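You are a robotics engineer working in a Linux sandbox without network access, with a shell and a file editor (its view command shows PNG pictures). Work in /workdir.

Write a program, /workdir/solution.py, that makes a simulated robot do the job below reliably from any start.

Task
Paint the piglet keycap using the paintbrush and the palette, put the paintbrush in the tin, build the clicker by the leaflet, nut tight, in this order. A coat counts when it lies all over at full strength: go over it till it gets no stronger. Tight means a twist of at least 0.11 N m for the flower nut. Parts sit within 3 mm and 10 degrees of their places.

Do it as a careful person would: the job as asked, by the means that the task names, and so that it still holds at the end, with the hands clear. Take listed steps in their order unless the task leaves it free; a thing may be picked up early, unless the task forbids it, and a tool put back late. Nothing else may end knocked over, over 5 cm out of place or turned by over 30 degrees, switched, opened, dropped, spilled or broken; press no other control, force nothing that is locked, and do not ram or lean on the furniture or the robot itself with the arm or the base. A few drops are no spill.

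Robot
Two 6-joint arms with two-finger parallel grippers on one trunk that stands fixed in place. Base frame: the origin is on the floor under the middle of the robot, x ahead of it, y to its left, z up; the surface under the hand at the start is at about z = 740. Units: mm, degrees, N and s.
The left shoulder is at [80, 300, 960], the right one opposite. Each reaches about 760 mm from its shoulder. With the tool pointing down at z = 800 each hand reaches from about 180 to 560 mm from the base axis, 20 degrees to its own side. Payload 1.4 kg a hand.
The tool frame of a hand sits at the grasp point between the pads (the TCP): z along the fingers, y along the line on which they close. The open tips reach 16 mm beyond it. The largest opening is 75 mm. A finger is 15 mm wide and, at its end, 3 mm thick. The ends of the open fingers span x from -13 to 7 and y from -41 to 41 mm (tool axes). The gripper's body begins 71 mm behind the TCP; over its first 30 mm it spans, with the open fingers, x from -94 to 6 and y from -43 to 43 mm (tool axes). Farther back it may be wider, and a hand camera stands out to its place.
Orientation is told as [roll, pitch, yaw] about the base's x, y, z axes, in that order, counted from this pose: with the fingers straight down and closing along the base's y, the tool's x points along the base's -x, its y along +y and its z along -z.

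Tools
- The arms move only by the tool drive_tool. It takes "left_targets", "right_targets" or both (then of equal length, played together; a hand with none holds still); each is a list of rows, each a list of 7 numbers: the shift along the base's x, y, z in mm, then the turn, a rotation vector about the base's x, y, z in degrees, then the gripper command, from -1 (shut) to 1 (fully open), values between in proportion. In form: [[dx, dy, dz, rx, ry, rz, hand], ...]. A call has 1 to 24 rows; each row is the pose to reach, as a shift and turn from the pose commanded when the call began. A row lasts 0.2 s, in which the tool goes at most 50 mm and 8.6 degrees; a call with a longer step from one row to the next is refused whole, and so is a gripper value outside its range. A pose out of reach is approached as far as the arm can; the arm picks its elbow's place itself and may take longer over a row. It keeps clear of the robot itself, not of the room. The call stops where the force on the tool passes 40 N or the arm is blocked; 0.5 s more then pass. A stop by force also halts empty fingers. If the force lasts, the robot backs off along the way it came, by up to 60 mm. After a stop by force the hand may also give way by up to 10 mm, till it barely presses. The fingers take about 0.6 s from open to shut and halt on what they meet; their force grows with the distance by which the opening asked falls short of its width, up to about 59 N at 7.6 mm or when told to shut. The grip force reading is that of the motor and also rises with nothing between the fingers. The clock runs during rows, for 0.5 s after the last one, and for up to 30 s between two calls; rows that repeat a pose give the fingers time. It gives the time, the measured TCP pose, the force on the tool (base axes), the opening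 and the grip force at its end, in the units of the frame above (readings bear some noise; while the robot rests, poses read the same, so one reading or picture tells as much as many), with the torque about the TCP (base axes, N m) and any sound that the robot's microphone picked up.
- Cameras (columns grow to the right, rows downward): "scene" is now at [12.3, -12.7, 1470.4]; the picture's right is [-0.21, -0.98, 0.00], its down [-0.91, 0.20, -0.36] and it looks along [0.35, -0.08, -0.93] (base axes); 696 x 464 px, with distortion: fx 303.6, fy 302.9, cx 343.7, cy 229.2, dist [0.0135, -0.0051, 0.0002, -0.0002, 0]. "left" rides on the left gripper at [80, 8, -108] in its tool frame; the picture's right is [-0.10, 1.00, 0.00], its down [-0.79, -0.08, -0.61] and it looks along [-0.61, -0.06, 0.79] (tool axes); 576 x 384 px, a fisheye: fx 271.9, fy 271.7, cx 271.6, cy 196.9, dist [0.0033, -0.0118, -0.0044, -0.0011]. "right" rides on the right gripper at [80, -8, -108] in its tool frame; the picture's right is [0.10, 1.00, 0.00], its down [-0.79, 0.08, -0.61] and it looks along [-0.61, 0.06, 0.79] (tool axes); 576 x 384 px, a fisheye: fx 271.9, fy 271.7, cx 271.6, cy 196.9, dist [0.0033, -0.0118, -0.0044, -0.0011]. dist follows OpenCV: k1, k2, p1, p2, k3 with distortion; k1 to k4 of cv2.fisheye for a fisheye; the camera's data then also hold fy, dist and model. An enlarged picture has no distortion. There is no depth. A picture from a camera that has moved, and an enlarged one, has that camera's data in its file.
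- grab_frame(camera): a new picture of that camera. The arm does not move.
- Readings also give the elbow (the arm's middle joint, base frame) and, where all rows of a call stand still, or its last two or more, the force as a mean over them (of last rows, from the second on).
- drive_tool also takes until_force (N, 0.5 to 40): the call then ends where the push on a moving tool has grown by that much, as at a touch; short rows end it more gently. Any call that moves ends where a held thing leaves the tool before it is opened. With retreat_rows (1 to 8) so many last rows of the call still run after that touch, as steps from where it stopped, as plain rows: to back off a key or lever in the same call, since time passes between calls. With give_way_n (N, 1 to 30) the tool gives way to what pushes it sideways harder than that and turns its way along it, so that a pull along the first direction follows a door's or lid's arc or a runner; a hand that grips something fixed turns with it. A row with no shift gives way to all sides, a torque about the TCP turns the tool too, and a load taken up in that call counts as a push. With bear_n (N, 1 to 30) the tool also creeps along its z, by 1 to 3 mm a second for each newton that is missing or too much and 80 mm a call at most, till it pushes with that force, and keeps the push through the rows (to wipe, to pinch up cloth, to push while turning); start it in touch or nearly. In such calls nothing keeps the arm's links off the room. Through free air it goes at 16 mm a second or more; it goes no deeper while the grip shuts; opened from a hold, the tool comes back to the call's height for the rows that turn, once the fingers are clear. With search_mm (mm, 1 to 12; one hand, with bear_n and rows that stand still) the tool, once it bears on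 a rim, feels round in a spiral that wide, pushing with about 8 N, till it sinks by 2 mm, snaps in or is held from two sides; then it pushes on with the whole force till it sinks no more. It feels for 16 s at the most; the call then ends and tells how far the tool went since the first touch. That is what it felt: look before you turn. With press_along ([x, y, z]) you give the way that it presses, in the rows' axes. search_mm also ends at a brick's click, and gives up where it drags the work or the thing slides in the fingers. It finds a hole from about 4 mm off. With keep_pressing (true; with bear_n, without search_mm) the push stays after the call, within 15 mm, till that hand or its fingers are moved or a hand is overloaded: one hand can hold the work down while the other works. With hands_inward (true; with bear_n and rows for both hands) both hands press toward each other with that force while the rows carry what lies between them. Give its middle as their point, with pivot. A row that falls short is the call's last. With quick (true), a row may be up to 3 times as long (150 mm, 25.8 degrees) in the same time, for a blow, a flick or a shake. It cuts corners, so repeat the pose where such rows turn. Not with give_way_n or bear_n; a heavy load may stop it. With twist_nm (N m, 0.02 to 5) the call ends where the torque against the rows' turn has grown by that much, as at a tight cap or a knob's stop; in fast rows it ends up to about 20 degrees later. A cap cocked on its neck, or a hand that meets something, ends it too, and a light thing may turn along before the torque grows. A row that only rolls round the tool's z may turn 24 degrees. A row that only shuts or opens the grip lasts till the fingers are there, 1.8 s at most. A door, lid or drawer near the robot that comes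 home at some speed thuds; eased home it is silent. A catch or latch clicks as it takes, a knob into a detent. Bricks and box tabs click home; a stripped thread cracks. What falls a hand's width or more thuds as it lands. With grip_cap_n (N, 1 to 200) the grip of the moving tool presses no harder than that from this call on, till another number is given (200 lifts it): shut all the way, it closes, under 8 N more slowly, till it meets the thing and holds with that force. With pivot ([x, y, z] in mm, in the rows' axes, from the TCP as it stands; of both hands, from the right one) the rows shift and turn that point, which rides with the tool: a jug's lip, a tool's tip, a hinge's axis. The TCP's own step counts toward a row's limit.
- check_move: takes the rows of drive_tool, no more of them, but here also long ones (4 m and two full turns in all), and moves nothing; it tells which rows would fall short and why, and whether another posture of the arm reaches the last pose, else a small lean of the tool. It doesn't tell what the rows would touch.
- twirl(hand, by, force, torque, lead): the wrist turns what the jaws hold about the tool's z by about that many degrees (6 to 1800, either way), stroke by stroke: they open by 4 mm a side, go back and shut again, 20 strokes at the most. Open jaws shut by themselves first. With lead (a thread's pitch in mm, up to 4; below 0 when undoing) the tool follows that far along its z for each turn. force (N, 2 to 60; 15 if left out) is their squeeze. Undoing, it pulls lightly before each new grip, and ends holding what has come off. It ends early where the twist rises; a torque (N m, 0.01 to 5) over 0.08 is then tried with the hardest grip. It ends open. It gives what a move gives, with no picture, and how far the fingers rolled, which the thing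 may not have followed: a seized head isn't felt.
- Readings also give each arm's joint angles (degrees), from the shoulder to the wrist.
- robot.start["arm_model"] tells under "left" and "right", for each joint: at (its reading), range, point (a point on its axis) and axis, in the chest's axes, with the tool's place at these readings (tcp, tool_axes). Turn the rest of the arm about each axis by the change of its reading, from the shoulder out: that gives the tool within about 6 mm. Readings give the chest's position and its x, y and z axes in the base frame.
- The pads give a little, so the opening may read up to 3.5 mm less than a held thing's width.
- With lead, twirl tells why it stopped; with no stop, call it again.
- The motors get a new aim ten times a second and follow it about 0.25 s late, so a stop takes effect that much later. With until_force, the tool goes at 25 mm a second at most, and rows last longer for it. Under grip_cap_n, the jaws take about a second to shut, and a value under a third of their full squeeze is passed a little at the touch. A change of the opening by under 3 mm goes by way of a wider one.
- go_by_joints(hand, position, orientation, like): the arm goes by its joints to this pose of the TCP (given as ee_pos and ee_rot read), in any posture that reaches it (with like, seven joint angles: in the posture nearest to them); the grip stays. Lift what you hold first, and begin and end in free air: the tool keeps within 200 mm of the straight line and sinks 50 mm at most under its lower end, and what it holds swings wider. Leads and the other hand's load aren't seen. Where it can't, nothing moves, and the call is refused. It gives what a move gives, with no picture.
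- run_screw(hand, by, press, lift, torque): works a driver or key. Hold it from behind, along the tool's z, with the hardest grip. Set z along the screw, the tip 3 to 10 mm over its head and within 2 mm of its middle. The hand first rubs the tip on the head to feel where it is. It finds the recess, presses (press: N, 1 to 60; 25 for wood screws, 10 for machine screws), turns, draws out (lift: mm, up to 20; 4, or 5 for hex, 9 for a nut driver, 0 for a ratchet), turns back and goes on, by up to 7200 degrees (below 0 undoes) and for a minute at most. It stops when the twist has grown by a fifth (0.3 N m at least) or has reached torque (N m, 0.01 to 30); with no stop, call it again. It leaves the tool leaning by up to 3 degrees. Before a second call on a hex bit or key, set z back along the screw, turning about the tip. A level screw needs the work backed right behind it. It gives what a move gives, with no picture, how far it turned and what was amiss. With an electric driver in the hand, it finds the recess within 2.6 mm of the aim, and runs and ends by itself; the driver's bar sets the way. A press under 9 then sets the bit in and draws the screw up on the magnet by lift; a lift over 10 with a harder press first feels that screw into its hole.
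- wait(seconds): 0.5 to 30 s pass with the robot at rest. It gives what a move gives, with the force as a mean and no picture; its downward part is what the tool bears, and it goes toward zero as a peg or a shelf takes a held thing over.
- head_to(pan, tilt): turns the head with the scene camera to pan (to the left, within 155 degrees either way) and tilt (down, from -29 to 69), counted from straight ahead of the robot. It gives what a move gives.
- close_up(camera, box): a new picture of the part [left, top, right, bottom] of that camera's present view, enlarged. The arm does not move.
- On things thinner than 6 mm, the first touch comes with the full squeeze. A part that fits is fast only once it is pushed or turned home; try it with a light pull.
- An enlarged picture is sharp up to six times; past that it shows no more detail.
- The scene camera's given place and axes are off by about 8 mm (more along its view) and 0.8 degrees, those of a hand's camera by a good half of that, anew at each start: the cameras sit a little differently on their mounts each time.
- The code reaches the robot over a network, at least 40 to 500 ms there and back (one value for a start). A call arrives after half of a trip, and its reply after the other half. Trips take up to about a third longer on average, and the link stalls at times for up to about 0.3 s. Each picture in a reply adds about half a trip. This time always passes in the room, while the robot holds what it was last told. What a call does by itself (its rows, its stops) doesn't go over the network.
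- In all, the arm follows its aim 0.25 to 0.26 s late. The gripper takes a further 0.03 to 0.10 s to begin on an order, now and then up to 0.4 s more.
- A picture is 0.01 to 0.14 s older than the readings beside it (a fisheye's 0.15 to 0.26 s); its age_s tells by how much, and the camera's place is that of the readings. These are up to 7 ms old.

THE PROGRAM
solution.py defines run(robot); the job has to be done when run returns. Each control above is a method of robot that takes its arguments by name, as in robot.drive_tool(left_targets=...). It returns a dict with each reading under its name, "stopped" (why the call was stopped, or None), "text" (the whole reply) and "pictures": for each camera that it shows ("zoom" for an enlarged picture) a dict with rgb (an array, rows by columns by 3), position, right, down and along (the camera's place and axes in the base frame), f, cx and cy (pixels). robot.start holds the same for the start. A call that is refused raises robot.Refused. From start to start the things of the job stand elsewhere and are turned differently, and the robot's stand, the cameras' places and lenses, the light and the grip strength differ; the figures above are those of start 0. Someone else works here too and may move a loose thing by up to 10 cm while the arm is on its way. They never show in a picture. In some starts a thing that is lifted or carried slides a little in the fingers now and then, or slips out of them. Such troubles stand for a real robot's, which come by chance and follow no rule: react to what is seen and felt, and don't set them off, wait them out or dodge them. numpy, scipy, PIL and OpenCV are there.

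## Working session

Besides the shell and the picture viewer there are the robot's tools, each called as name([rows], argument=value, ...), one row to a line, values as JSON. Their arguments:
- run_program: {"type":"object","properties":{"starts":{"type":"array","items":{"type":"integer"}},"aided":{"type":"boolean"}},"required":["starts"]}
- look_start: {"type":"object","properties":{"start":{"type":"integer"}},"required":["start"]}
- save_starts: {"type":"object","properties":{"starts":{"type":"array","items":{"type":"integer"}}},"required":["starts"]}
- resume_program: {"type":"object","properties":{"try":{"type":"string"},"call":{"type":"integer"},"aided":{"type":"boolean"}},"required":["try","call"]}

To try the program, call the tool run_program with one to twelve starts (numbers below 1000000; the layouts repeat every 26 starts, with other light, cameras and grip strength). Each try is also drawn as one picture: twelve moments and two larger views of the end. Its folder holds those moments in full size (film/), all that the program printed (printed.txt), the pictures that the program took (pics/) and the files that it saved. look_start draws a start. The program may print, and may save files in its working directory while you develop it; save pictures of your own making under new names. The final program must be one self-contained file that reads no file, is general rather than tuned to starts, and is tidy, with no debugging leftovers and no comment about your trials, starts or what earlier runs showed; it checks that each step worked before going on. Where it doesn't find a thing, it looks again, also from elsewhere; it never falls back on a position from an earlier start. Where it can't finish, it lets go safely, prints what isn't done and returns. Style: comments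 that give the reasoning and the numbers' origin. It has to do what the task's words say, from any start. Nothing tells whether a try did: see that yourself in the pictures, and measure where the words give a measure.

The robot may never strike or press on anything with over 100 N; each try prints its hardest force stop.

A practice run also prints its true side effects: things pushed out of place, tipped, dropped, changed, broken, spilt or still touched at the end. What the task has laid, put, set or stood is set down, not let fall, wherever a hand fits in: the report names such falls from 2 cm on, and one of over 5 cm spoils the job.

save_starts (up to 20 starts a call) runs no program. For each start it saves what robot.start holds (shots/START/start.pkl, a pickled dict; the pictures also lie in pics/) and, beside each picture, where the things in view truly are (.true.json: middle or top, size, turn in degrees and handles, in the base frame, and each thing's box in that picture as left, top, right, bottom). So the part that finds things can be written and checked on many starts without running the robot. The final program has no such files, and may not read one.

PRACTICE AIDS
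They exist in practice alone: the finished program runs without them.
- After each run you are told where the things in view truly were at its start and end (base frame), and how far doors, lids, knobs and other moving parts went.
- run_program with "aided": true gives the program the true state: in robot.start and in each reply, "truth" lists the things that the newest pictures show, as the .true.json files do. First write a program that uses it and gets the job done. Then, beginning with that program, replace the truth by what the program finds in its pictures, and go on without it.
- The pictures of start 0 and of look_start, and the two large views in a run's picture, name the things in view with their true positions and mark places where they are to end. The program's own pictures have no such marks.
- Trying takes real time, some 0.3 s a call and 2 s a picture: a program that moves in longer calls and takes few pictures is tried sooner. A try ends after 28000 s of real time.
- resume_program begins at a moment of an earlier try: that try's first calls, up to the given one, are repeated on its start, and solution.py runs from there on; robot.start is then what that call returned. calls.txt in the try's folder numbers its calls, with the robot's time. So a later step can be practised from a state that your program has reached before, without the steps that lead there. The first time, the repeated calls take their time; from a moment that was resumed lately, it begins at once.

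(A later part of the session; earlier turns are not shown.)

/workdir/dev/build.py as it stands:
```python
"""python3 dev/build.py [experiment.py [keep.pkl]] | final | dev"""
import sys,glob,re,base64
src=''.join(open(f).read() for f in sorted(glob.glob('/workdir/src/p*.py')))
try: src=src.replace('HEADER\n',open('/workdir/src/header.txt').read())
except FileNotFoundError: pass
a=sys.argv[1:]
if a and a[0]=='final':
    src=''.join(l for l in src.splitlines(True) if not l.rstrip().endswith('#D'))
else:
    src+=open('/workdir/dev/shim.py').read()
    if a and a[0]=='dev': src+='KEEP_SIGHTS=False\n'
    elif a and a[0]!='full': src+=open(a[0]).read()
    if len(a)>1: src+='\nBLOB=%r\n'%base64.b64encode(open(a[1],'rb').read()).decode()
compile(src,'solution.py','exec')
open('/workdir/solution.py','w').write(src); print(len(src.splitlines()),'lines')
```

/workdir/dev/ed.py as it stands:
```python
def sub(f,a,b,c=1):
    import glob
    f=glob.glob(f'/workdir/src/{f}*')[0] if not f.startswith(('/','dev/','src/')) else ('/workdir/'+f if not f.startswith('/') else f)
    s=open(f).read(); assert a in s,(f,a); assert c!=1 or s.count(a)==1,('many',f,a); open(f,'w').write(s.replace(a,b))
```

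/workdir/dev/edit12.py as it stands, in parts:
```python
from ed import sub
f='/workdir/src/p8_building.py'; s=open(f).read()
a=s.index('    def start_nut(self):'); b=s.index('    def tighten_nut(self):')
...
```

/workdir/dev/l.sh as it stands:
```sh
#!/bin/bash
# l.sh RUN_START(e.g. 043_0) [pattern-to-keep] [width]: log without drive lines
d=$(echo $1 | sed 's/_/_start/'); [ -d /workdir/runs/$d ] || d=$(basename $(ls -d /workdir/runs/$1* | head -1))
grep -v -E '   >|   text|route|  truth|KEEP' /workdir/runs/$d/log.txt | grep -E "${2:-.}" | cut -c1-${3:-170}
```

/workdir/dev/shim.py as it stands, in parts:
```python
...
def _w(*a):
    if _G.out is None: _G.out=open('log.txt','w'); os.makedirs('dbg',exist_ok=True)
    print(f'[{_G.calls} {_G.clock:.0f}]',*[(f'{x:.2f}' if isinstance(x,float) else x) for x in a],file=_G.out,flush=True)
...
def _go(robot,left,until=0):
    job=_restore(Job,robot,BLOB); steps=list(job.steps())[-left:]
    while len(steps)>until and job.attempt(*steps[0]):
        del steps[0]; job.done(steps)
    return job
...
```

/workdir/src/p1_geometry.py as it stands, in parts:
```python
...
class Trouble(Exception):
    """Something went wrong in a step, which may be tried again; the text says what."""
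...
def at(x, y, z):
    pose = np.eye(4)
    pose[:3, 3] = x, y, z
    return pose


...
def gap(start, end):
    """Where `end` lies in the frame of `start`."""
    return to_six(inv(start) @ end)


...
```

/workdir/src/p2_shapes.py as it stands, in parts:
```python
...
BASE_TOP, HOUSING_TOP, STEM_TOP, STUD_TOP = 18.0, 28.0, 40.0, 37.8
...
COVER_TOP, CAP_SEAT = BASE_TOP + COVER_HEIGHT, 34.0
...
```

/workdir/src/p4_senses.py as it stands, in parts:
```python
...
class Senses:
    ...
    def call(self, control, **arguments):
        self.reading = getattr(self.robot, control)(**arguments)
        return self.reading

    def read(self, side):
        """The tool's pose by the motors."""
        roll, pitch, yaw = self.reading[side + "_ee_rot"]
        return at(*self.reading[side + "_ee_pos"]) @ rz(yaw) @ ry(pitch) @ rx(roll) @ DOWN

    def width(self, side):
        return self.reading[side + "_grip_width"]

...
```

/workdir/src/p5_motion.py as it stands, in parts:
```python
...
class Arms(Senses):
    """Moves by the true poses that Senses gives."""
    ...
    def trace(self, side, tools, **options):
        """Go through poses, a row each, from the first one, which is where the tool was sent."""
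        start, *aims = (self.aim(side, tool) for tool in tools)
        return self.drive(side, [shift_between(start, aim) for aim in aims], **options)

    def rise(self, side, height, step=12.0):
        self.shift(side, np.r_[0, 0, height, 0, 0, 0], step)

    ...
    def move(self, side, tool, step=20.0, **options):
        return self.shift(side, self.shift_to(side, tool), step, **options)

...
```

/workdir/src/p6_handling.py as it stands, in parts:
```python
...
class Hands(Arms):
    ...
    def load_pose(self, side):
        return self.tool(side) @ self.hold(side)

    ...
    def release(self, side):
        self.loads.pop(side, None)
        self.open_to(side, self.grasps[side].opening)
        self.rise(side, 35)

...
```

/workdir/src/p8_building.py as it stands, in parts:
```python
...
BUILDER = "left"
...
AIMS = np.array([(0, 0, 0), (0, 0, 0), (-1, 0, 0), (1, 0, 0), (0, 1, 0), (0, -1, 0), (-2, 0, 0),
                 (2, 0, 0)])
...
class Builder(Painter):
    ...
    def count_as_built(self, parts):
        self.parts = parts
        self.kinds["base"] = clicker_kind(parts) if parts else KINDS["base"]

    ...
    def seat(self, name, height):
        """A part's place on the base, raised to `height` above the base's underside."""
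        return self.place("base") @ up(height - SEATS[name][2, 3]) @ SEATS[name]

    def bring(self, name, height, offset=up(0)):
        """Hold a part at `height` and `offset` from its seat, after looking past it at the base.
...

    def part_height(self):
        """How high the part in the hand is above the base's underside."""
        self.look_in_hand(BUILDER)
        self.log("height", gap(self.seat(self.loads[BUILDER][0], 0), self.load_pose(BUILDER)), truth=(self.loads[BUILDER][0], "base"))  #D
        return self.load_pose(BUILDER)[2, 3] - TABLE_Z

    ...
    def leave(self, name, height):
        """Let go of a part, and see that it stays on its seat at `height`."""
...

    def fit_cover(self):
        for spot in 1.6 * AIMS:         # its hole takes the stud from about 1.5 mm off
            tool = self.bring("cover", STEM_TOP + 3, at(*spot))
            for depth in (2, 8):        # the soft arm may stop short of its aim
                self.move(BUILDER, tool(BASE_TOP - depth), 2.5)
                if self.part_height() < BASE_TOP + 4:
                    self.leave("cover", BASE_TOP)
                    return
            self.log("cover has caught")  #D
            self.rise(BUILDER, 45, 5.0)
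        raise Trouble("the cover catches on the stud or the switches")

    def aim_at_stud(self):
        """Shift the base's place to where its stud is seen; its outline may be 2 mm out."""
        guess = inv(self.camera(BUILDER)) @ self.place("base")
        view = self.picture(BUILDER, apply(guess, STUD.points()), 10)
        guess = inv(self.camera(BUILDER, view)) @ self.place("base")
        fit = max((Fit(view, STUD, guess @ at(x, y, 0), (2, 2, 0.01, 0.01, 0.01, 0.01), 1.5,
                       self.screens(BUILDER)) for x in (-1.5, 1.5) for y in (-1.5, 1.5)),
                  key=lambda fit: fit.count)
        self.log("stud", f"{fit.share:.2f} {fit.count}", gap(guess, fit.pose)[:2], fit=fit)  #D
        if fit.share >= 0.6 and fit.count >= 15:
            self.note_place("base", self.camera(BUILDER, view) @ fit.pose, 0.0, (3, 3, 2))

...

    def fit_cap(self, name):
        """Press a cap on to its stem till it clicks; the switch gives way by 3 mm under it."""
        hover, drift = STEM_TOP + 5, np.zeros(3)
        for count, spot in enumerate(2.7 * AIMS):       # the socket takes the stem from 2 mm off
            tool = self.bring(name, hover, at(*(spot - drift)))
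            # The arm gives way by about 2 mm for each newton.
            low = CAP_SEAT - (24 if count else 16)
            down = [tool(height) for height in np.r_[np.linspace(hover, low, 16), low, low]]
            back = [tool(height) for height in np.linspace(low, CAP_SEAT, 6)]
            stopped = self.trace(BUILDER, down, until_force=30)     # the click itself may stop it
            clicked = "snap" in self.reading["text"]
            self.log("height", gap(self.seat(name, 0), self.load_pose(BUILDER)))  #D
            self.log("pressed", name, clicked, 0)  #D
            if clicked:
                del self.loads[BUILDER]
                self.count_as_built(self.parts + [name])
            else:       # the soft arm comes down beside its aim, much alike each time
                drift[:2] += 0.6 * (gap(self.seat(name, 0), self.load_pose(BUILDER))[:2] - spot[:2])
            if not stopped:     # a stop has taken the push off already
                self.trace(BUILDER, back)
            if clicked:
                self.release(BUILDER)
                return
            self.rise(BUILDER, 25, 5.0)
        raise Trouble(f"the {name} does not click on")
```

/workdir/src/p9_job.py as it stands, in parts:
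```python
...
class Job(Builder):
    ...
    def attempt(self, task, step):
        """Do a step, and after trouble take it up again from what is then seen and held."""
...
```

```bash
cd /workdir; grep -v "route\|KEEP" runs/062_start102/log.txt | sed -n '/hover cover/,$p' | cut -c1-235 | head -150
```

```text
[42 732] hover cover [ 0.87  3.95 43.83 -0.11 -0.1   0.12] 
[42 732]   truth cover [409.0, 15.0, 788.0] 44.00 0 [783.0, 794.0] | est 
[42 732]   truth base [410.0, 13.0, 759.0] 44.00 0 [740.0, 778.0] | est [397.73  19.54  45.11]
[43 735]    > drive l 14 [-0.8, -0.4, -28.3, 0.0, 0.1, -0.1, -1.0]  => [422.1, 7.6, 798.6] [5.1, 4.7, -139.2] F [-1.7, -0.2, 8.2] T [0.11, 0.1, 0.04] w 43.20 54.20 
[44 735] in hand left cover 0.91 231 [ 0.14  0.02 -0.27  0.62 -1.41  0.01] [0.1  0.11 0.16 1.02 0.15 0.06] [  17.7    -0.09  -16.13   -1.84   -0.98 -179.78] #12
[44 735] height [ 1.87  3.65 32.46  0.1  -2.42  0.13] 
[44 735]   truth cover [410.0, 15.0, 778.0] 44.00 3 [768.0, 788.0] | est 
[44 735]   truth base [410.0, 13.0, 759.0] 44.00 0 [740.0, 778.0] | est [397.73  19.54  45.11]
[45 736]    > drive l 12 [-1.0, 0.0, -23.8, -1.6, 1.7, -0.3, -1.0]  => [422.9, 4.9, 784.6] [5.3, 3.8, -139.4] F [0.8, -1.0, 0.1] T [-0.02, 0.05, 0.0] w 43.20 53.80 stopped in row 4 (left hand): the force on the tool passed its limit at
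[45 736]    text: left joints allow a turn about the tool's z of: [20.0, -220.0] | stops so far: 1, the hardest at 40 N | stopped in row 4 (left hand): the force on the tool passed its limit at 40 N (the readings are from after the sto
[45 736] TROUBLE put the cover on the left arm was stopped: stopped in row 4 (left hand): the force on the tool passed its limit at 40 N (the readings are from after the stop); the commanded pose is now the measured one 
[46 739]    > drive l 8 [0.0, 0.0, 44.8, 0.0, 0.0, 0.0, -1.0]  => [421.3, 7.7, 821.5] [4.5, 3.7, -139.5] F [0.7, 0.0, -1.2] T [0.01, -0.03, -0.01] w 43.20 54.00 
[46 739] STEP put the cover on 
[47 741]    > drive l 7 [-30.4, 33.0, 0.9, -1.4, 0.5, -0.1, -1.0]  => [392.3, 37.7, 832.2] [5.9, 2.6, -139.3] F [-0.4, -0.6, 0.8] T [0.01, 0.03, -0.03] w 43.20 54.00 
[48 741] see left base share 0.79 seen 0.42 chi 8 [-0.55 -1.62  1.01 -1.24 -0.39  0.09] [0.36 0.26 0.52 0.4  0.45 0.21] #13
[49 743]    > drive l 4 [57.0, -59.9, -11.7, 0.7, 1.1, -0.1, -1.0]  => [449.7, -21.2, 817.4] [4.9, 2.3, -139.7] F [-2.5, 3.7, 0.5] T [-0.01, -0.09, -0.01] w 43.20 54.00 
[50 743] see left base share 0.81 seen 0.28 chi 7 [ 1.69  2.21 -1.23  0.98  0.08  0.52] [0.23 0.29 0.61 0.37 0.4  0.21] #14
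[51 744]    > drive l 5 [-29.7, 28.3, -2.0, -0.2, -0.1, -0.2, -1.0]  => [418.7, 7.8, 811.0] [4.1, 2.0, -139.7] F [1.1, -1.8, -0.9] T [0.04, 0.01, 0.03] w 43.20 54.20 
[52 744] in hand left cover 0.88 224 [-0.16  0.01  0.48 -0.33  1.78 -0.03] [0.1  0.11 0.17 1.   0.16 0.05] [  17.87   -0.11  -15.67    0.9    -0.46 -179.84] #15
[53 746]    > drive l 7 [1.0, -1.3, -2.5, 0.7, -1.9, -0.0, -1.0]  => [420.4, 5.6, 813.0] [5.6, 3.5, -139.7] F [-0.5, -1.0, -0.7] T [-0.01, 0.03, 0.0] w 43.20 53.40 
[54 748]    > drive l 7 [-0.7, 0.9, -4.5, 0.9, 0.2, 0.0, -1.0]  => [420.6, 5.9, 810.3] [5.0, 3.8, -139.8] F [-0.5, 0.2, 0.0] T [-0.02, 0.0, -0.01] w 43.20 53.70 
[55 750]    > drive l 7 [-0.7, 0.4, -1.3, 0.2, 0.0, 0.1, -1.0]  => [420.0, 6.5, 808.4] [4.7, 4.2, -139.9] F [-0.8, 0.7, -0.1] T [0.04, 0.05, -0.05] w 43.20 54.60 
[55 750] hover cover [ 0.4   4.68 42.82  0.1  -0.26 -0.2 ] 
[55 750]   truth cover [408.0, 16.0, 787.0] 43.00 0 [782.0, 792.0] | est 
[55 750]   truth base [410.0, 13.0, 759.0] 44.00 0 [740.0, 778.0] | est [397.84  19.17  44.7 ]
[56 754]    > drive l 13 [0.0, -0.4, -27.3, -0.3, 0.1, 0.2, -1.0]  => [421.6, 6.8, 799.0] [5.4, 5.4, -139.4] F [-1.6, -0.8, 7.2] T [0.16, 0.08, 0.01] w 43.20 54.10 
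[57 754] in hand left cover 0.85 222 [ 0.12  0.01 -0.22  0.54 -1.03  0.03] [0.1  0.11 0.16 1.04 0.15 0.06] [  17.75   -0.12  -15.89   -0.72   -1.31 -179.82] #16
[57 754] height [ 2.41  3.69 32.58 -0.05 -2.52  0.18] 
[57 754]   truth cover [410.0, 16.0, 778.0] 44.00 3 [767.0, 788.0] | est 
[57 754]   truth base [410.0, 13.0, 759.0] 44.00 0 [740.0, 778.0] | est [397.84  19.17  44.7 ]
[58 757]    > drive l 12 [-1.3, -0.4, -24.1, -1.6, 1.9, -0.4, -1.0]  => [423.1, 4.0, 785.4] [5.9, 4.9, -139.2] F [2.1, -1.7, -0.7] T [0.06, -0.01, 0.01] w 43.20 53.80 stopped in row 12 (left hand): the force on the tool passed its limi
[58 757]    text: left joints allow a turn about the tool's z of: [20.0, -220.0] | stops so far: 2, the hardest at 40 N | stopped in row 12 (left hand): the force on the tool passed its limit at 40 N (the readings are from after the st
[58 757] TROUBLE put the cover on the left arm was stopped: stopped in row 12 (left hand): the force on the tool passed its limit at 40 N (the readings are from after the stop); the commanded pose is now the measured one 
[59 759]    > drive l 8 [0.0, 0.0, 44.4, 0.0, 0.0, 0.0, -1.0]  => [420.8, 6.3, 820.4] [5.2, 4.7, -139.4] F [-0.9, 0.5, -1.2] T [0.03, -0.07, 0.01] w 43.20 54.00 
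[59 759] STEP put the cover on 
[60 761]    > drive l 7 [-30.5, 33.4, 2.2, -1.2, 1.2, -0.4, -1.0]  => [391.1, 35.9, 832.2] [6.2, 3.0, -139.8] F [0.0, -1.0, 1.2] T [0.0, 0.0, 0.03] w 43.20 53.40 
[61 761] see left base share 0.76 seen 0.43 chi 8 [-0.6  -1.55  0.99 -1.13 -0.51 -0.14] [0.37 0.26 0.53 0.42 0.47 0.21] #17
[62 763]    > drive l 4 [57.7, -59.1, -11.4, 0.9, 0.9, 0.3, -1.0]  => [447.7, -22.1, 818.1] [5.0, 2.4, -139.6] F [-3.2, 2.8, -0.4] T [0.0, -0.04, 0.0] w 43.20 54.30 
[63 763] see left base share 0.82 seen 0.27 chi 5 [ 0.88  2.14 -0.96  1.02  0.17  0.32] [0.23 0.28 0.61 0.38 0.44 0.21] #18
[64 764]    > drive l 5 [-27.4, 29.1, -2.7, 0.1, -0.6, -0.2, -1.0]  => [419.8, 6.8, 810.0] [4.4, 2.5, -139.5] F [0.7, -1.5, -0.8] T [0.01, 0.01, 0.05] w 43.20 53.90 
[65 764] in hand left cover 0.84 203 [-0.16  0.02  0.59 -0.55  1.79 -0.06] [0.1  0.11 0.17 1.   0.18 0.06] [  17.92   -0.14  -15.32    2.06   -0.47 -179.88] #19
[66 767]    > drive l 7 [0.1, -0.5, -1.7, 1.1, -1.9, -0.1, -1.0]  => [422.1, 6.6, 815.5] [5.9, 4.9, -139.6] F [0.6, -0.1, 1.9] T [0.08, 0.05, -0.06] w 43.20 54.00 
[67 769]    > drive l 7 [-2.2, -0.3, -7.2, 0.7, 0.9, 0.1, -1.0]  => [420.3, 6.5, 807.8] [4.6, 4.7, -139.7] F [-0.1, -0.4, 0.6] T [0.05, 0.0, 0.02] w 43.20 54.30 
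[67 769] hover cover [ 0.42  4.73 42.54  0.19 -0.05 -0.09] 
[67 769]   truth cover [409.0, 16.0, 787.0] 44.00 0 [782.0, 791.0] | est 
[67 769]   truth base [411.0, 12.0, 759.0] 44.00 0 [740.0, 778.0] | est [398.1   19.05  44.59]
[68 772]    > drive l 13 [-0.1, -0.5, -26.9, -0.2, -0.1, 0.1, -1.0]  => [423.6, 6.5, 798.8] [5.1, 6.1, -139.2] F [-1.3, 0.6, 8.1] T [0.11, 0.17, 0.04] w 43.20 54.50 
[69 772] in hand left cover 0.92 235 [ 0.13 -0.02 -0.2   0.2  -1.08  0.05] [0.1  0.11 0.16 1.01 0.16 0.05] [  17.79   -0.12  -15.52    0.37   -0.78 -179.85] #20
[69 772] height [ 3.56  2.32 32.69 -0.11 -2.56  0.31] 
[69 772]   truth cover [412.0, 16.0, 778.0] 44.00 3 [768.0, 788.0] | est 
[69 772]   truth base [411.0, 12.0, 759.0] 44.00 0 [740.0, 778.0] | est [398.1   19.05  44.59]
[70 775]    > drive l 12 [-3.0, -0.3, -24.2, -1.5, 1.9, -0.5, -1.0]  => [423.8, 6.0, 797.2] [5.5, 6.0, -139.2] F [-4.0, 0.6, 15.2] T [0.21, 0.31, 0.05] w 43.20 54.30 
[71 775] in hand left cover 0.89 229 [-0.    0.01  0.02  0.07  0.   -0.  ] [0.1  0.11 0.16 1.02 0.15 0.05] [  17.8    -0.13  -15.5     0.37   -0.9  -179.85] #21
[71 775] height [ 3.32  1.76 31.05 -0.44 -2.44  0.29] 
[71 775]   truth cover [413.0, 15.0, 778.0] 44.00 3 [768.0, 788.0] | est 
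[71 775]   truth base [411.0, 12.0, 759.0] 44.00 0 [740.0, 778.0] | est [398.1   19.05  44.59]
[71 775] cover has caught 
[72 778]    > drive l 12 [0.0, 0.0, 45.0, 0.0, 0.0, 0.0, -1.0]  => [423.0, 7.3, 801.7] [5.1, 4.6, -139.9] F [0.5, -0.5, 1.0] T [0.08, -0.22, 0.02] w 43.20 53.70 
[73 780]    > drive l 7 [-29.2, 28.7, 20.6, -0.6, 0.8, 0.2, -1.0]  => [386.7, 33.5, 823.0] [4.8, 1.7, -140.0] F [-1.7, 0.1, 0.6] T [0.01, -0.02, 0.0] w 43.20 53.80 
[74 780] see left base share 0.72 seen 0.45 chi 7 [-0.36 -2.48  0.9  -1.1  -0.42  0.23] [0.35 0.25 0.49 0.39 0.42 0.19] #22
[75 782]    > drive l 5 [64.5, -60.3, -2.2, 1.4, -1.3, 0.2, -1.0]  => [451.3, -27.3, 817.3] [4.5, 3.0, -139.9] F [-4.0, 4.6, -0.4] T [0.0, -0.03, 0.03] w 43.20 54.00 
[76 782] see left base share 0.82 seen 0.35 chi 5 [ 0.5   2.18 -1.09  0.97  0.02  0.41] [0.23 0.26 0.49 0.36 0.41 0.23] #23
[77 784]    > drive l 5 [-27.9, 30.8, -1.8, 0.0, -0.8, -0.3, -1.0]  => [421.9, 5.3, 810.7] [4.1, 3.7, -140.1] F [2.1, -1.6, -1.6] T [-0.02, 0.04, 0.02] w 43.20 54.60 
[78 784] in hand left cover 0.91 234 [ 0.01 -0.02 -0.02 -0.36 -0.14 -0.01] [0.1  0.11 0.16 1.01 0.15 0.05] [  17.78   -0.12  -15.55    0.12   -0.35 -179.88] #24
[79 786]    > drive l 7 [1.7, -1.9, -2.5, -0.6, -0.2, -0.1, -1.0]  => [425.2, 3.5, 814.3] [5.3, 3.8, -140.1] F [2.5, -4.2, -1.2] T [-0.03, -0.02, 0.02] w 43.20 53.50 
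[80 788]    > drive l 7 [-1.6, -0.1, -6.1, 0.3, 0.6, -0.1, -1.0]  => [424.1, 2.2, 811.2] [4.9, 3.5, -140.2] F [-0.8, -0.3, 0.0] T [0.06, -0.03, 0.03] w 43.20 54.10 
[81 790]    > drive l 7 [-0.4, 0.8, -2.1, 0.1, 0.1, 0.0, -1.0]  => [423.2, 3.6, 807.2] [4.6, 3.5, -140.2] F [-0.9, 1.2, 0.2] T [0.0, -0.01, -0.02] w 43.20 54.30 
[81 790] hover cover [-0.15  0.45 42.01  0.08 -0.01  0.01] 
[81 790]   truth cover [410.0, 12.0, 786.0] 43.00 0 [782.0, 791.0] | est 
[81 790]   truth base [410.0, 13.0, 759.0] 43.00 0 [740.0, 778.0] | est [398.22  19.19  44.14]
[82 793]    > drive l 13 [0.7, -0.6, -26.4, -0.1, -0.0, -0.0, -1.0]  => [426.1, 2.5, 798.6] [5.0, 4.5, -140.1] F [-2.5, 1.7, 6.8] T [0.08, 0.22, 0.03] w 43.20 54.40 
[83 793] in hand left cover 0.90 238 [ 0.2   0.02 -0.29  0.48 -1.71 -0.  ] [0.11 0.11 0.17 1.   0.15 0.06] [  17.58   -0.15  -15.83   -2.57   -1.11 -179.86] #25
[83 793] height [ 1.89 -2.3  32.65  0.14 -2.73  0.01] 
[83 793]   truth cover [414.0, 11.0, 778.0] 43.00 3 [768.0, 788.0] | est 
[83 793]   truth base [410.0, 13.0, 759.0] 43.00 0 [740.0, 778.0] | est [398.22  19.19  44.14]
[84 796]    > drive l 12 [-1.7, 1.0, -24.2, -1.8, 1.9, -0.2, -1.0]  => [426.3, 2.6, 797.0] [5.5, 4.2, -140.0] F [-4.3, -0.6, 16.4] T [0.35, 0.26, 0.1] w 43.20 53.90 
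[85 796] in hand left cover 0.90 239 [ 0.01  0.02  0.01  0.03 -0.05 -0.01] [0.1  0.11 0.16 1.01 0.15 0.06] [  17.58   -0.16  -15.83   -2.66   -1.16 -179.87] #26
[85 796] height [ 1.94 -2.45 31.06 -0.32 -2.46  0.1 ] 
[85 796]   truth cover [414.0, 11.0, 778.0] 43.00 3 [768.0, 789.0] | est 
[85 796]   truth base [410.0, 13.0, 759.0] 43.00 0 [740.0, 778.0] | est [398.22  19.19  44.14]
[85 796] cover has caught 
[86 799]    > drive l 12 [0.0, 0.0, 45.0, 0.0, 0.0, 0.0, -1.0]  => [425.7, 3.3, 800.9] [5.2, 2.5, -140.3] F [-0.3, 0.2, 0.8] T [0.07, -0.18, 0.04] w 43.20 54.10 
[87 802]    > drive l 7 [-32.1, 32.6, 21.1, -0.4, 0.5, -0.0, -1.0]  => [390.8, 37.4, 821.8] [4.7, 0.3, -140.4] F [-0.2, -1.2, 0.1] T [0.05, 0.0, 0.04] w 43.20 54.10 
[88 802] see left base share 0.77 seen 0.45 chi 7 [ 0.07 -2.37  0.73 -1.13 -0.43 -0.16] [0.39 0.25 0.5  0.39 0.42 0.2 ] #27
[89 804]    > drive l 5 [59.4, -65.0, -1.4, 0.9, -1.0, 0.3, -1.0]  => [449.0, -28.4, 820.3] [4.9, 1.1, -140.4] F [-1.5, 2.3, -1.2] T [-0.05, -0.04, 0.0] w 43.20 53.80 
[90 804] see left base share 0.81 seen 0.36 chi 4 [-0.42  2.5  -1.48  1.    0.08  0.18] [0.22 0.25 0.47 0.35 0.39 0.22] #28
[91 805]    > drive l 5 [-25.6, 31.7, -4.8, 0.2, -0.8, 0.1, -1.0]  => [422.0, 2.8, 811.1] [4.5, 1.5, -140.2] F [1.8, -2.1, -0.2] T [-0.01, 0.04, 0.04] w 43.20 54.50 
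[92 805] in hand left cover 0.86 227 [ 0.04 -0.08 -0.12 -0.44 -0.71  0.05] [0.11 0.11 0.16 0.99 0.15 0.06] [  17.53   -0.09  -15.96   -3.8    -0.47 -179.82] #29
[93 808]    > drive l 7 [1.7, 0.6, -3.1, -0.5, 0.1, -0.2, -1.0]  => [424.6, 2.7, 811.9] [5.1, 1.5, -140.1] F [0.8, -0.4, -1.0] T [0.02, -0.03, 0.03] w 43.20 54.50 
[94 810]    > drive l 7 [-0.9, 0.7, -3.9, -0.0, 0.5, -0.3, -1.0]  => [424.7, 3.5, 810.6] [5.3, 1.6, -140.6] F [0.4, -0.6, 0.2] T [0.04, 0.03, 0.04] w 43.20 53.90 
[95 811]    > drive l 7 [-0.7, -0.0, -1.8, 0.0, 0.5, 0.2, -1.0]  => [424.7, 3.8, 808.0] [4.9, 1.2, -140.5] F [-0.1, 0.0, 1.1] T [0.07, -0.01, 0.0] w 43.20 54.40 
[96 813]    > drive l 7 [-0.7, -0.3, -0.0, 0.0, 0.1, 0.1, -1.0]  => [423.5, 3.3, 806.8] [4.8, 1.0, -140.3] F [0.0, 0.0, 1.1] T [0.03, 0.0, 0.02] w 43.20 53.50 
[96 813] hover cover [-1.87  0.04 41.87  0.01  0.1   0.07] 
[96 813]   truth cover [410.0, 11.0, 787.0] 43.00 0 [782.0, 791.0] | est 
[96 813]   truth base [410.0, 13.0, 759.0] 43.00 0 [740.0, 778.0] | est [398.46  19.37  44.14]
[97 817]    > drive l 13 [0.6, -0.2, -26.2, 0.1, -0.1, -0.1, -1.0]  => [423.1, 3.7, 783.3] [4.6, 1.0, -140.3] F [-1.0, -0.5, 1.7] T [0.05, 0.03, -0.01] w 43.20 54.10 
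[98 817] in hand left cover 0.77 205 [ 0.06  0.06  0.05  0.86  0.   -0.04] [0.13 0.11 0.18 1.09 0.15 0.06] [  17.47   -0.15  -15.9    -3.8    -1.82 -179.84] #30
[98 817] height [-1.86  1.2  18.83  1.07  0.09  0.03] 
[98 817]   truth cover [410.0, 12.0, 764.0] 43.00 0 [759.0, 768.0] | est 
[98 817]   truth base [410.0, 13.0, 759.0] 43.00 0 [740.0, 778.0] | est [398.46  19.37  44.14]
[99 818]    > drive l 2 [0.0, 0.0, 0.0, 0.0, 0.0, 0.0, 0.7]  => [423.3, 3.7, 782.9] [4.6, 1.0, -140.3] F [-1.0, 1.1, 0.5] T [0.08, 0.04, 0.02] w 62.30 0.20 
[100 820]    > drive l 5 [0.0, 0.0, 35.0, 0.0, 0.0, 0.0, 0.7]  => [422.9, 5.1, 810.4] [4.3, 1.0, -140.3] F [0.6, 0.1, -0.7] T [-0.02, -0.01, 0.01] w 62.30 0.20 
[101 820] part left cover 0.81 268 [-0.95  1.57  0.05  0.07  0.13  0.22] #31
[101 820]   truth cover [410.0, 12.0, 762.0] 43.00 0 [758.0, 767.0] | est 
[101 820]   truth base [410.0, 13.0, 759.0] 43.00 0 [740.0, 778.0] | est [398.46  19.37  44.14]
[101 820]   truth leaflet [732.0, -85.0, 873.0] -90.00 0 [740.0, 1005.0] | est [626.94 -74.24   0.91]
[101 820]   truth tin [360.0, -299.0, 749.0] -94.00 0 [740.0, 758.0] | est [ 353.54 -293.75   87.33]
[101 820]   truth palette [555.0, -361.0, 745.0] 87.00 0 [740.0, 750.0] | est [ 549.74 -352.56   88.41]
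[101 820]   truth nut [572.0, 336.0, 747.0] -76.00 0 [740.0, 754.0] | est [552.94 344.83  -3.07]
[101 820]   truth panda [402.0, 242.0, 747.0] 90.00 0 [740.0, 754.0] | est [385.32 248.68  90.87]
[101 820]   truth hen [451.0, 178.0, 747.0] 170.00 0 [740.0, 754.0] | est [436.39 185.08 171.31]
[101 820]   truth cow [572.0, -26.0, 747.0] 168.00 0 [740.0, 754.0] | est [560.43 -16.4  168.83]
[101 820]   truth piglet [358.0, 53.0, 747.0] 36.00 0 [740.0, 754.0] | est [342.23  58.55  36.94]
[101 820]   truth base [410.0, 13.0, 759.0] 43.00 0 [740.0, 778.0] | est [398.46  19.37  44.14]
[101 820] STEP put the nut on 
[102 821]    > drive l 2 [0.0, 0.0, 0.0, 0.0, 0.0, 0.0, 0.2]  => [422.2, 5.1, 811.8] [4.2, 1.0, -140.4] F [-3.7, 3.0, -0.5] T [-0.08, 0.01, 0.0] w 43.10 0.10 
[103 826]    > drive l 22 [71.5, 178.0, 26.0, -8.4, 1.5, 137.4, 0.2]  => [495.9, 179.6, 842.3] [1.6, -5.2, -3.2] F [3.8, -1.6, 0.1] T [-0.01, -0.07, -0.04] w 43.10 0.00 
[104 831]    > drive l 18 [80.9, 152.8, -23.7, -6.2, -3.6, 103.0, 0.2]  => [576.9, 332.8, 818.4] [-4.5, -2.8, 100.5] F [-0.2, -0.3, 0.5] T [-0.02, 0.02, -0.01] w 43.10 0.00 
[105 831] see left nut share 0.94 seen 1.00 chi 5 [ 0.61 -0.32  2.04 -0.74 -0.01  0.02] [0.12 0.13 0.29 0.36 0.37 0.25] #32
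[106 832]    > drive l 6 [-3.5, 3.0, -39.3, 0.3, 0.1, 0.3, 0.2]  => [573.7, 336.7, 780.8] [-4.5, -2.9, 101.0] F [-3.0, -1.1, 0.0] T [0.01, 0.01, -0.01] w 43.10 0.00 
[107 832] see left nut share 0.93 seen 1.00 chi 11 [ 1.78  0.03  0.75 -0.68  0.08  0.08] [0.11 0.12 0.27 0.28 0.34 0.22] #33
[108 835]    > drive l 7 [-1.9, -1.0, -2.3, 0.3, 0.2, -0.2, 0.2]  => [571.3, 336.2, 777.2] [-4.2, -3.3, 100.8] F [-0.5, 0.0, 0.2] T [-0.03, -0.01, 0.02] w 43.10 0.10 
[109 837]    > drive l 7 [0.7, -0.5, -17.9, -0.0, -0.1, -0.0, 0.2]  => [572.7, 336.2, 760.9] [-4.4, -3.3, 100.8] F [0.9, 0.2, 0.9] T [-0.04, 0.04, 0.02] w 43.10 0.10 
[109 837] at grasp left nut [ -0.19   0.57  18.6    0.     0.   108.  ] [-0.31 -0.84 -1.53  0.06 -0.04 -0.03] 
[110 838]    > drive l 2 [0.0, 0.0, 0.0, 0.0, 0.0, 0.0, -1.0]  => [573.0, 336.3, 759.5] [-4.6, -3.2, 100.8] F [9.1, 2.1, 1.4] T [0.0, 0.1, 0.0] w 25.90 54.10 
[111 840]    > drive l 7 [0.0, 0.0, 35.0, 0.0, 0.0, 0.0, -1.0]  => [569.3, 335.5, 786.5] [-3.8, -3.3, 100.8] F [0.0, -0.8, -0.9] T [0.0, 0.0, -0.03] w 25.90 54.10 
[112 840] in hand left nut 0.83 62 [ 0.5  -0.73  0.64  1.37 -1.95 -0.07] [0.08 0.1  0.12 0.23 0.37 0.32] [  -1.77   -0.24  -18.06   -0.9    -2.63 -108.05] #34
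[112 840] easiest left 13.44 [459.37  78.72 781.8    0.     0.   134.18] 
[113 845]    > drive l 22 [-81.2, -184.8, 35.8, 12.3, 6.3, -152.4, -1.0]  => [490.8, 152.2, 824.2] [5.7, -2.6, -52.2] F [-1.1, -0.2, -0.1] T [-0.07, -0.01, 0.06] w 25.80 54.30 
[114 848]    > drive l 11 [-16.1, -97.2, 19.8, 7.0, -0.1, -69.2, -1.0]  => [474.0, 55.0, 845.0] [5.6, 3.7, -121.5] F [1.4, -1.9, 0.7] T [-0.03, 0.02, 0.05] w 25.80 54.00 
[114 848] INJECT drop nut [460.96  80.22 820.12]
[115 849]    > drive l 3 [0.0, 0.0, 0.0, 0.0, 0.0, 0.0, 0.1]  => [474.6, 55.1, 845.6] [5.8, 3.6, -121.7] F [1.6, -2.0, 0.6] T [0.06, 0.05, 0.01] w 39.70 0.10 
[116 849] see left base share 0.71 seen 0.41 chi 9 [ 1.48  0.87 -0.39  1.28 -0.25 -0.13] [0.25 0.22 0.35 0.43 0.23 0.11] #35
[117 851]    > drive l 3 [-2.8, -3.1, -8.3, -1.0, -1.0, -0.1, -1.0]  => [471.6, 53.9, 837.2] [6.9, 3.6, -121.7] F [0.4, 0.1, -0.7] T [0.02, -0.01, -0.02] w 0.10 41.30 
[117 851] TROUBLE put the nut on the nut slipped out of the left hand 
[118 852]    > drive l 2 [0.0, 0.0, 0.0, 0.0, 0.0, 0.0, 0.1]  => [471.6, 53.7, 837.3] [7.0, 3.6, -121.7] F [-0.2, -0.1, -0.3] T [0.05, 0.03, 0.0] w 42.80 0.00 
[118 852] STEP put the nut on 
[119 857]    > drive l 22 [-131.0, 467.9, 90.1, -10.7, -3.9, 148.3, 0.1]  => [342.3, 518.6, 928.3] [4.5, -4.2, 26.3] F [-4.2, -2.8, -1.7] T [-0.03, -0.15, -0.09] w 42.80 0.00 
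[120 858]    > drive l 3 [-30.6, 20.9, 7.0, -0.4, -0.6, 13.5, 0.1]  => [312.3, 538.6, 936.0] [3.8, -4.6, 40.0] F [1.5, 1.9, 0.4] T [0.03, -0.02, -0.04] w 42.80 0.00 
[122 858] candidate scene nut nut [466. 146.] 0.97 101 [np.float64(0.96), np.float64(0.97), np.float64(0.29), np.float64(0.97)] #36
[122 858] see scene nut share 0.97 seen 1.00 chi 7 [-28.88  58.72  -2.96   0.26  -0.23 -14.3 ] [1.02 0.28 1.59 0.5  0.55 0.74] #37
[123 860]    > drive l 2 [0.0, 0.0, 0.0, 0.0, 0.0, 0.0, 0.2]  => [312.4, 538.5, 935.9] [3.8, -4.6, 40.0] F [0.0, -0.2, -0.5] T [0.03, -0.04, -0.04] w 42.80 0.00 
[124 865]    > drive l 22 [171.5, -409.1, -119.2, -4.1, -9.9, -148.3, 0.2]  => [481.8, 132.7, 822.3] [5.6, -12.6, -108.0] F [-5.6, 2.7, 0.9] T [0.02, -0.04, 0.05] w 42.80 0.00 
[125 866]    > drive l 1 [0.0, 0.0, 0.0, 0.0, 0.0, 0.0, 0.2]  => [481.8, 132.6, 822.5] [5.7, -12.6, -108.0] F [-1.4, 0.8, 1.0] T [0.04, 0.04, -0.01] w 42.80 0.00 
[126 866] see left nut share 0.89 seen 1.00 chi 10 [ 0.82  1.04  1.88 -0.74  0.14  0.27] [0.12 0.15 0.28 0.28 0.36 0.27] #38
[127 868]    > drive l 6 [3.9, -2.5, -39.4, 0.3, 0.3, -1.2, 0.2]  => [485.8, 127.5, 782.3] [5.3, -12.3, -109.0] F [0.5, 0.4, -0.1] T [-0.02, 0.03, 0.03] w 42.80 0.10 
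[128 868] see left nut share 0.90 seen 1.00 chi 8 [-0.01 -1.02  0.24 -0.64  0.16  0.2 ] [0.11 0.15 0.27 0.24 0.29 0.24] #39
[129 870]    > drive l 7 [-0.6, 1.9, 0.6, -0.2, 0.1, -0.2, 0.2]  => [485.7, 129.5, 782.2] [5.1, -12.4, -109.7] F [0.0, 0.5, 0.8] T [0.06, 0.05, 0.01] w 42.80 0.00 
[130 872]    > drive l 7 [-0.3, -0.2, -18.4, -0.2, -0.1, 0.5, 0.2]  => [484.8, 129.6, 762.8] [5.1, -12.4, -109.3] F [-1.6, -0.1, 0.2] T [0.02, 0.0, -0.01] w 42.80 0.00 
[130 872] at grasp left nut [  0.71  -2.19  19.91  14.13 -10.26 107.3 ] [ 0.34 -0.7   0.92  0.16  0.13  0.11] 
```

```bash
cd /workdir; cat > dev/edit23.py <<'EOF'
from ed import sub
import re
p='/workdir/src/p8_building.py'
s=open(p).read()
s=s[:s.index('    def fit_cap(self, name):')]+'''    def fit_cap(self, name):
        """Press a cap on to its stem till it clicks; the switch gives way by 3 mm under it."""
        hover = STEM_TOP + 5
        # The socket takes the stem from 2 mm off.
        for count, tool in enumerate(self.tries(name, hover, 2.7)):
            low = CAP_SEAT - (24 if count else 16)      # the arm gives way by about 2 mm a newton
            down = [tool(height) for height in np.r_[np.linspace(hover, low, 16), low, low]]
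            back = [tool(height) for height in np.linspace(low, CAP_SEAT, 6)]
            stopped = self.trace(BUILDER, down, until_force=30)     # the click itself may stop it
            self.log("height", gap(self.seat(name, 0), self.load_pose(BUILDER)))  #D
            self.log("pressed", name, "snap" in self.reading["text"], 0)  #D
            if "snap" in self.reading["text"]:
                del self.loads[BUILDER]
                self.count_as_built(self.parts + [name])
                if not stopped:         # a stop has taken the push off already
                    self.trace(BUILDER, back)
                self.release(BUILDER)
                return
        raise Trouble(f"the {name} does not click on")
'''
a=s.index('    def fit_cover(self):'); b=s.index('    def aim_at_stud(self):')
s=s[:a]+'''    def fit_cover(self):
        # Its hole takes the stud from about 1.5 mm off.
        for tool in self.tries("cover", STEM_TOP + 3, 1.6):
            self.move(BUILDER, tool(BASE_TOP - 2), 2.5, until_force=30)
            height = self.part_height()
            if BASE_TOP + 4 < height < HOUSING_TOP - 1:     # the soft arm has stopped short
                self.move(BUILDER, tool(BASE_TOP - 4), 2.5, until_force=30)
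                height = self.part_height()
            if height <= BASE_TOP + 4:
                self.leave("cover", BASE_TOP)
                return
            self.log("cover has caught")  #D
        raise Trouble("the cover catches on the stud or the switches")

'''+s[b:]
open(p,'w').write(s)
sub('p8','''    def part_height(self):
''','''    def tries(self, name, height, step):
        """Bring a part over its seat, and after each miss lift it and bring it anew."""
        drift = np.zeros(3)     # the soft arm comes down beside its aim, much alike each time
        for spot in step * AIMS:
            yield self.bring(name, height, at(*(spot - drift)))
            drift[:2] += 0.6 * (gap(self.seat(name, 0), self.load_pose(BUILDER))[:2] - spot[:2])
            self.rise(BUILDER, 50, 5.0)

    def part_height(self):
''')
EOF
cd dev && PYTHONPATH=.:$PYTHONPATH python3 edit23.py; cd ..
cat > dev/xdrop.py <<'EOF'
def _drop(name, nth=1):
    """practice only: let go of `name` after its nth carry, without telling the job"""
    real=Arms.travel; n=[0]
    def travel(self,side,goal):
        real(self,side,goal)
        if side in self.loads and self.loads[side][0]==name:
            n[0]+=1
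            if n[0]==nth:
                _w('INJECT drop',name,self.load_pose(side)[:3,3])
                g=2*(self.width(side)+14)/75-1
                self.call('drive_tool',**{side+'_targets':[[0,0,0,0,0,0,g]]*3})
    Arms.travel=travel
def _more(job,left,until):
    steps=list(job.steps())[-left:]
    while len(steps)>until and job.attempt(*steps[0]):
        del steps[0]; job.done(steps)
EOF
cat dev/xdrop.py > dev/x42.py; cat >> dev/x42.py <<'EOF'
def experiment(robot):
    AIMS[0]=(0,3,0)
    job=_go(robot,8,7)
    AIMS[0]=0
    _more(job,7,5)
    AIMS[0]=(0,2,0)
    _more(job,5,4)
    AIMS[0]=0
    _drop('cow',1)
    _more(job,4,3)
EOF
python3 dev/build.py dev/x42.py runs/059_start102/keep_8.pkl
```

```text
2482 lines
```

resume_program(try="059_start102", call=403, aided=true)

```text
start 102: the program ran to its end; ended at 1211 s after 274 calls; force stops 0; side effects: none; picture: runs/063_start102/film.png
truly, at the start (base frame, mm): paintbrush middle [456.0, -296.0, 762.0], turned 18.0 degrees; piglet keycap middle [518.0, 20.0, 747.0], turned -109.0 degrees; palette middle [555.0, -361.0, 745.0], turned 87.0 degrees; tin top [360.0, -299.0, 744.0], turned -94.0 degrees; clicker base middle [418.0, -126.0, 759.0], turned 0.0 degrees; clicker cover middle [676.0, 233.0, 744.0], turned -160.0 degrees; flower nut middle [572.0, 336.0, 747.0], turned -76.0 degrees; hen keycap middle [451.0, 178.0, 747.0], turned 170.0 degrees; cow keycap middle [572.0, -26.0, 747.0], turned 168.0 degrees; panda keycap middle [402.0, 242.0, 747.0], turned 90.0 degrees; tin middle [360.0, -299.0, 749.0], turned -94.0 degrees; brush rest middle [458.0, -300.0, 752.0], turned -72.0 degrees; second switch stem middle [378.0, -126.0, 774.0], slid to -0.0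 (shut 0.0, open 3.0); third switch stem middle [416.0, -126.0, 774.0], slid to -0.0 (shut 0.0, open 3.0); first switch stem middle [340.0, -127.0, 774.0], slid to -0.0 (shut 0.0, open 3.0); fourth switch stem middle [454.0, -126.0, 774.0], slid to -0.0 (shut 0.0, open 3.0)
truly, at the end (base frame, mm): paintbrush middle [359.0, -301.0, 749.0], turned -4.0 degrees; piglet keycap middle [358.0, 53.0, 747.0], turned 36.0 degrees; palette middle [555.0, -361.0, 745.0], turned 87.0 degrees; tin top [360.0, -299.0, 744.0], turned -94.0 degrees; clicker base middle [413.0, 15.0, 759.0], turned 43.0 degrees; clicker cover middle [413.0, 15.0, 762.0], turned 43.0 degrees; flower nut middle [475.0, 73.0, 774.0], turned -152.0 degrees; hen keycap middle [356.0, -38.0, 781.0], turned 43.0 degrees; cow keycap middle [384.0, -12.0, 781.0], turned 42.0 degrees; panda keycap middle [402.0, 242.0, 747.0], turned 90.0 degrees; second switch stem middle [384.0, -12.0, 774.0], slid to -0.0 (shut 0.0, open 3.0); third switch stem middle [411.0, 14.0, 774.0], slid to -0.0 (shut 0.0, open 3.0); fourth switch stem middle [439.0, 40.0, 774.0], slid to -0.0 (shut 0.0, open 3.0); tin middle [360.0, -299.0, 749.0], turned -94.0 degrees; brush rest middle [457.0, -301.0, 752.0], turned -72.0 degrees; leaflet middle [732.0, -85.0, 873.0], turned -90.0 degrees
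truly, parts that move: second switch stem slides from 0 (shut) to 3 (open) mm: -0 at the start, -0 to 3 on the way, -0 at the end; third switch stem slides from 0 (shut) to 3 (open) mm: -0 at the start, -0 to -0 on the way, -0 at the end; first switch stem slides from 0 (shut) to 3 (open) mm: -0 at the start, -0 to 3 on the way, -0 at the end; fourth switch stem slides from 0 (shut) to 3 (open) mm: -0 at the start, -0 to -0 on the way, -0 at the end
click the cow on: the cow slipped out of the right hand
```

```bash
cd /workdir; dev/l.sh 063_102 'STEP|hover|height|caught|pressed|INJECT|TROUBLE|candidate|relay|peck' 200
```

```text
[0 663] STEP put the cover on 
[0 663] relay cover -6.29 14.89 [520. 260. 740.   0.   0. 120.] ('left', Grasp(width=44, height=4.5, tip=1, x=55, yaw=180, lean=-42)) 
[38 724] hover cover [ 0.44  5.01 42.   -0.    0.01  0.1 ] 
[40 727] height [ 1.24  1.52 19.87 -0.3  -0.41  0.24] 
[43 730] STEP put the nut on 
[65 765] hover nut [ -0.42  -0.08  41.44   0.03  -0.03 -89.82] 
[66 768] peck [0. 0.] [ 0.71 -0.22 36.56] 
[68 772] peck [0.75 0.11] [ 0.27 -0.34 36.44] 
[70 776] peck [0.4  1.33] [ 0.47 -0.07 36.62] 
[72 781] peck [-0.89  1.49] [-0.92  0.68 35.8 ] 
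[74 785] peck [-0.88  0.18] [-0.36  0.67 31.96] 
[75 785] height [  0.15   0.79  32.1    0.58   0.2  -89.69] 
[78 788] STEP tighten the nut 
[191 1058] STEP click the hen on 
[213 1094] hover hen [-0.1   5.46 44.68  0.02 -0.04 -0.14] 
[214 1098] height [ 0.61  3.51 36.89 -0.38 -0.44  0.  ] 
[214 1098] pressed hen False 0 
[223 1110] hover hen [-0.41  1.39 44.26 -0.15 -0.01 -0.02] 
[224 1114] height [-0.93 -0.29 30.94 -0.65  0.11 -0.05] 
[224 1114] pressed hen True 0 
[227 1119] STEP click the cow on 
[227 1119] relay cow -1.27 14.71 [400. 180. 740.   0.   0. 120.] ('right', Grasp(width=29, height=7, tip=2, x=0, yaw=270, lean=-42)) 
[243 1161] INJECT drop cow [401.6  181.16 767.03]
[246 1166] TROUBLE click the cow on the cow slipped out of the right hand 
[249 1170] STEP click the cow on 
[253 1178] candidate scene cow panda [384. 248.] 0.89 208 0.95 #54
[254 1178] candidate scene cow cow [398. 182.] 0.80 162 0.94 #55
[270 1202] hover cow [ 0.06  0.12 46.09 -0.16 -0.03 -0.21] 
[271 1206] height [-0.01  0.03 30.82 -0.35  0.07 -0.12] 
[271 1206] pressed cow True 0 
```

```bash
cd /workdir; cat dev/xdrop.py > dev/x42.py; cat >> dev/x42.py <<'EOF'
def experiment(robot):
    AIMS[0]=(0,-1,0)
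    job=_go(robot,8,7)
EOF
python3 dev/build.py dev/x42.py runs/059_start102/keep_8.pkl
```

```text
2475 lines
```

resume_program(try="059_start102", call=403, aided=true)

```text
start 102: the program ran to its end; ended at 746 s after 54 calls; force stops 0; side effects: none; picture: runs/064_start102/film.png
truly, at the start (base frame, mm): paintbrush middle [456.0, -296.0, 762.0], turned 18.0 degrees; piglet keycap middle [518.0, 20.0, 747.0], turned -109.0 degrees; palette middle [555.0, -361.0, 745.0], turned 87.0 degrees; tin top [360.0, -299.0, 744.0], turned -94.0 degrees; clicker base middle [418.0, -126.0, 759.0], turned 0.0 degrees; clicker cover middle [676.0, 233.0, 744.0], turned -160.0 degrees; flower nut middle [572.0, 336.0, 747.0], turned -76.0 degrees; hen keycap middle [451.0, 178.0, 747.0], turned 170.0 degrees; cow keycap middle [572.0, -26.0, 747.0], turned 168.0 degrees; panda keycap middle [402.0, 242.0, 747.0], turned 90.0 degrees; tin middle [360.0, -299.0, 749.0], turned -94.0 degrees; brush rest middle [458.0, -300.0, 752.0], turned -72.0 degrees; second switch stem middle [378.0, -126.0, 774.0], slid to -0.0 (shut 0.0, open 3.0); third switch stem middle [416.0, -126.0, 774.0], slid to -0.0 (shut 0.0, open 3.0); first switch stem middle [340.0, -127.0, 774.0], slid to -0.0 (shut 0.0, open 3.0); fourth switch stem middle [454.0, -126.0, 774.0], slid to -0.0 (shut 0.0, open 3.0)
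truly, at the end (base frame, mm): paintbrush middle [359.0, -301.0, 749.0], turned -4.0 degrees; piglet keycap middle [358.0, 53.0, 747.0], turned 36.0 degrees; palette middle [555.0, -361.0, 745.0], turned 87.0 degrees; tin top [360.0, -299.0, 744.0], turned -94.0 degrees; clicker base middle [410.0, 13.0, 759.0], turned 44.0 degrees; clicker cover middle [410.0, 12.0, 762.0], turned 44.0 degrees; flower nut middle [572.0, 336.0, 747.0], turned -76.0 degrees; hen keycap middle [451.0, 178.0, 747.0], turned 170.0 degrees; cow keycap middle [572.0, -26.0, 747.0], turned 168.0 degrees; panda keycap middle [402.0, 242.0, 747.0], turned 90.0 degrees; third switch stem middle [409.0, 11.0, 774.0], slid to -0.0 (shut 0.0, open 3.0); fourth switch stem middle [436.0, 38.0, 774.0], slid to -0.0 (shut 0.0, open 3.0); second switch stem middle [382.0, -15.0, 774.0], slid to -0.0 (shut 0.0, open 3.0); first switch stem middle [354.0, -41.0, 774.0], slid to -0.0 (shut 0.0, open 3.0); tin middle [360.0, -299.0, 749.0], turned -94.0 degrees; leaflet middle [732.0, -85.0, 873.0], turned -90.0 degrees
truly, parts that move: second switch stem slides from 0 (shut) to 3 (open) mm: -0 at the start, -0 to -0 on the way, -0 at the end; third switch stem slides from 0 (shut) to 3 (open) mm: -0 at the start, -0 to -0 on the way, -0 at the end; first switch stem slides from 0 (shut) to 3 (open) mm: -0 at the start, -0 to -0 on the way, -0 at the end; fourth switch stem slides from 0 (shut) to 3 (open) mm: -0 at the start, -0 to -0 on the way, -0 at the end
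```

```bash
cd /workdir; dev/l.sh 064_102 'STEP|hover|height|caught|pressed|INJECT|TROUBLE|candidate|relay|peck' 200; cat dev/xdrop.py > dev/x43.py; cat >> dev/x43.py <<'EOF'
def experiment(robot):
    _drop('brush',1)
    job=_go(robot,15,14)
    _drop('piglet',2)
    _more(job,14,13)
EOF
python3 dev/build.py dev/x43.py runs/059_start101/keep_15.pkl
```

```text
[0 663] STEP put the cover on 
[0 663] relay cover -6.29 14.89 [520. 260. 740.   0.   0. 120.] ('left', Grasp(width=44, height=4.5, tip=1, x=55, yaw=180, lean=-42)) 
[38 724] hover cover [ 0.24 -1.07 41.86 -0.02 -0.01 -0.25] 
[40 727] height [ 2.24 -3.62 32.56 -0.22 -2.75  0.32] 
[40 727] cover has caught 
[49 740] hover cover [-1.15  0.88 44.14  0.08 -0.14  0.15] 
[51 743] height [-0.72  1.2  18.79  0.42 -0.06 -0.05] 
2477 lines
```

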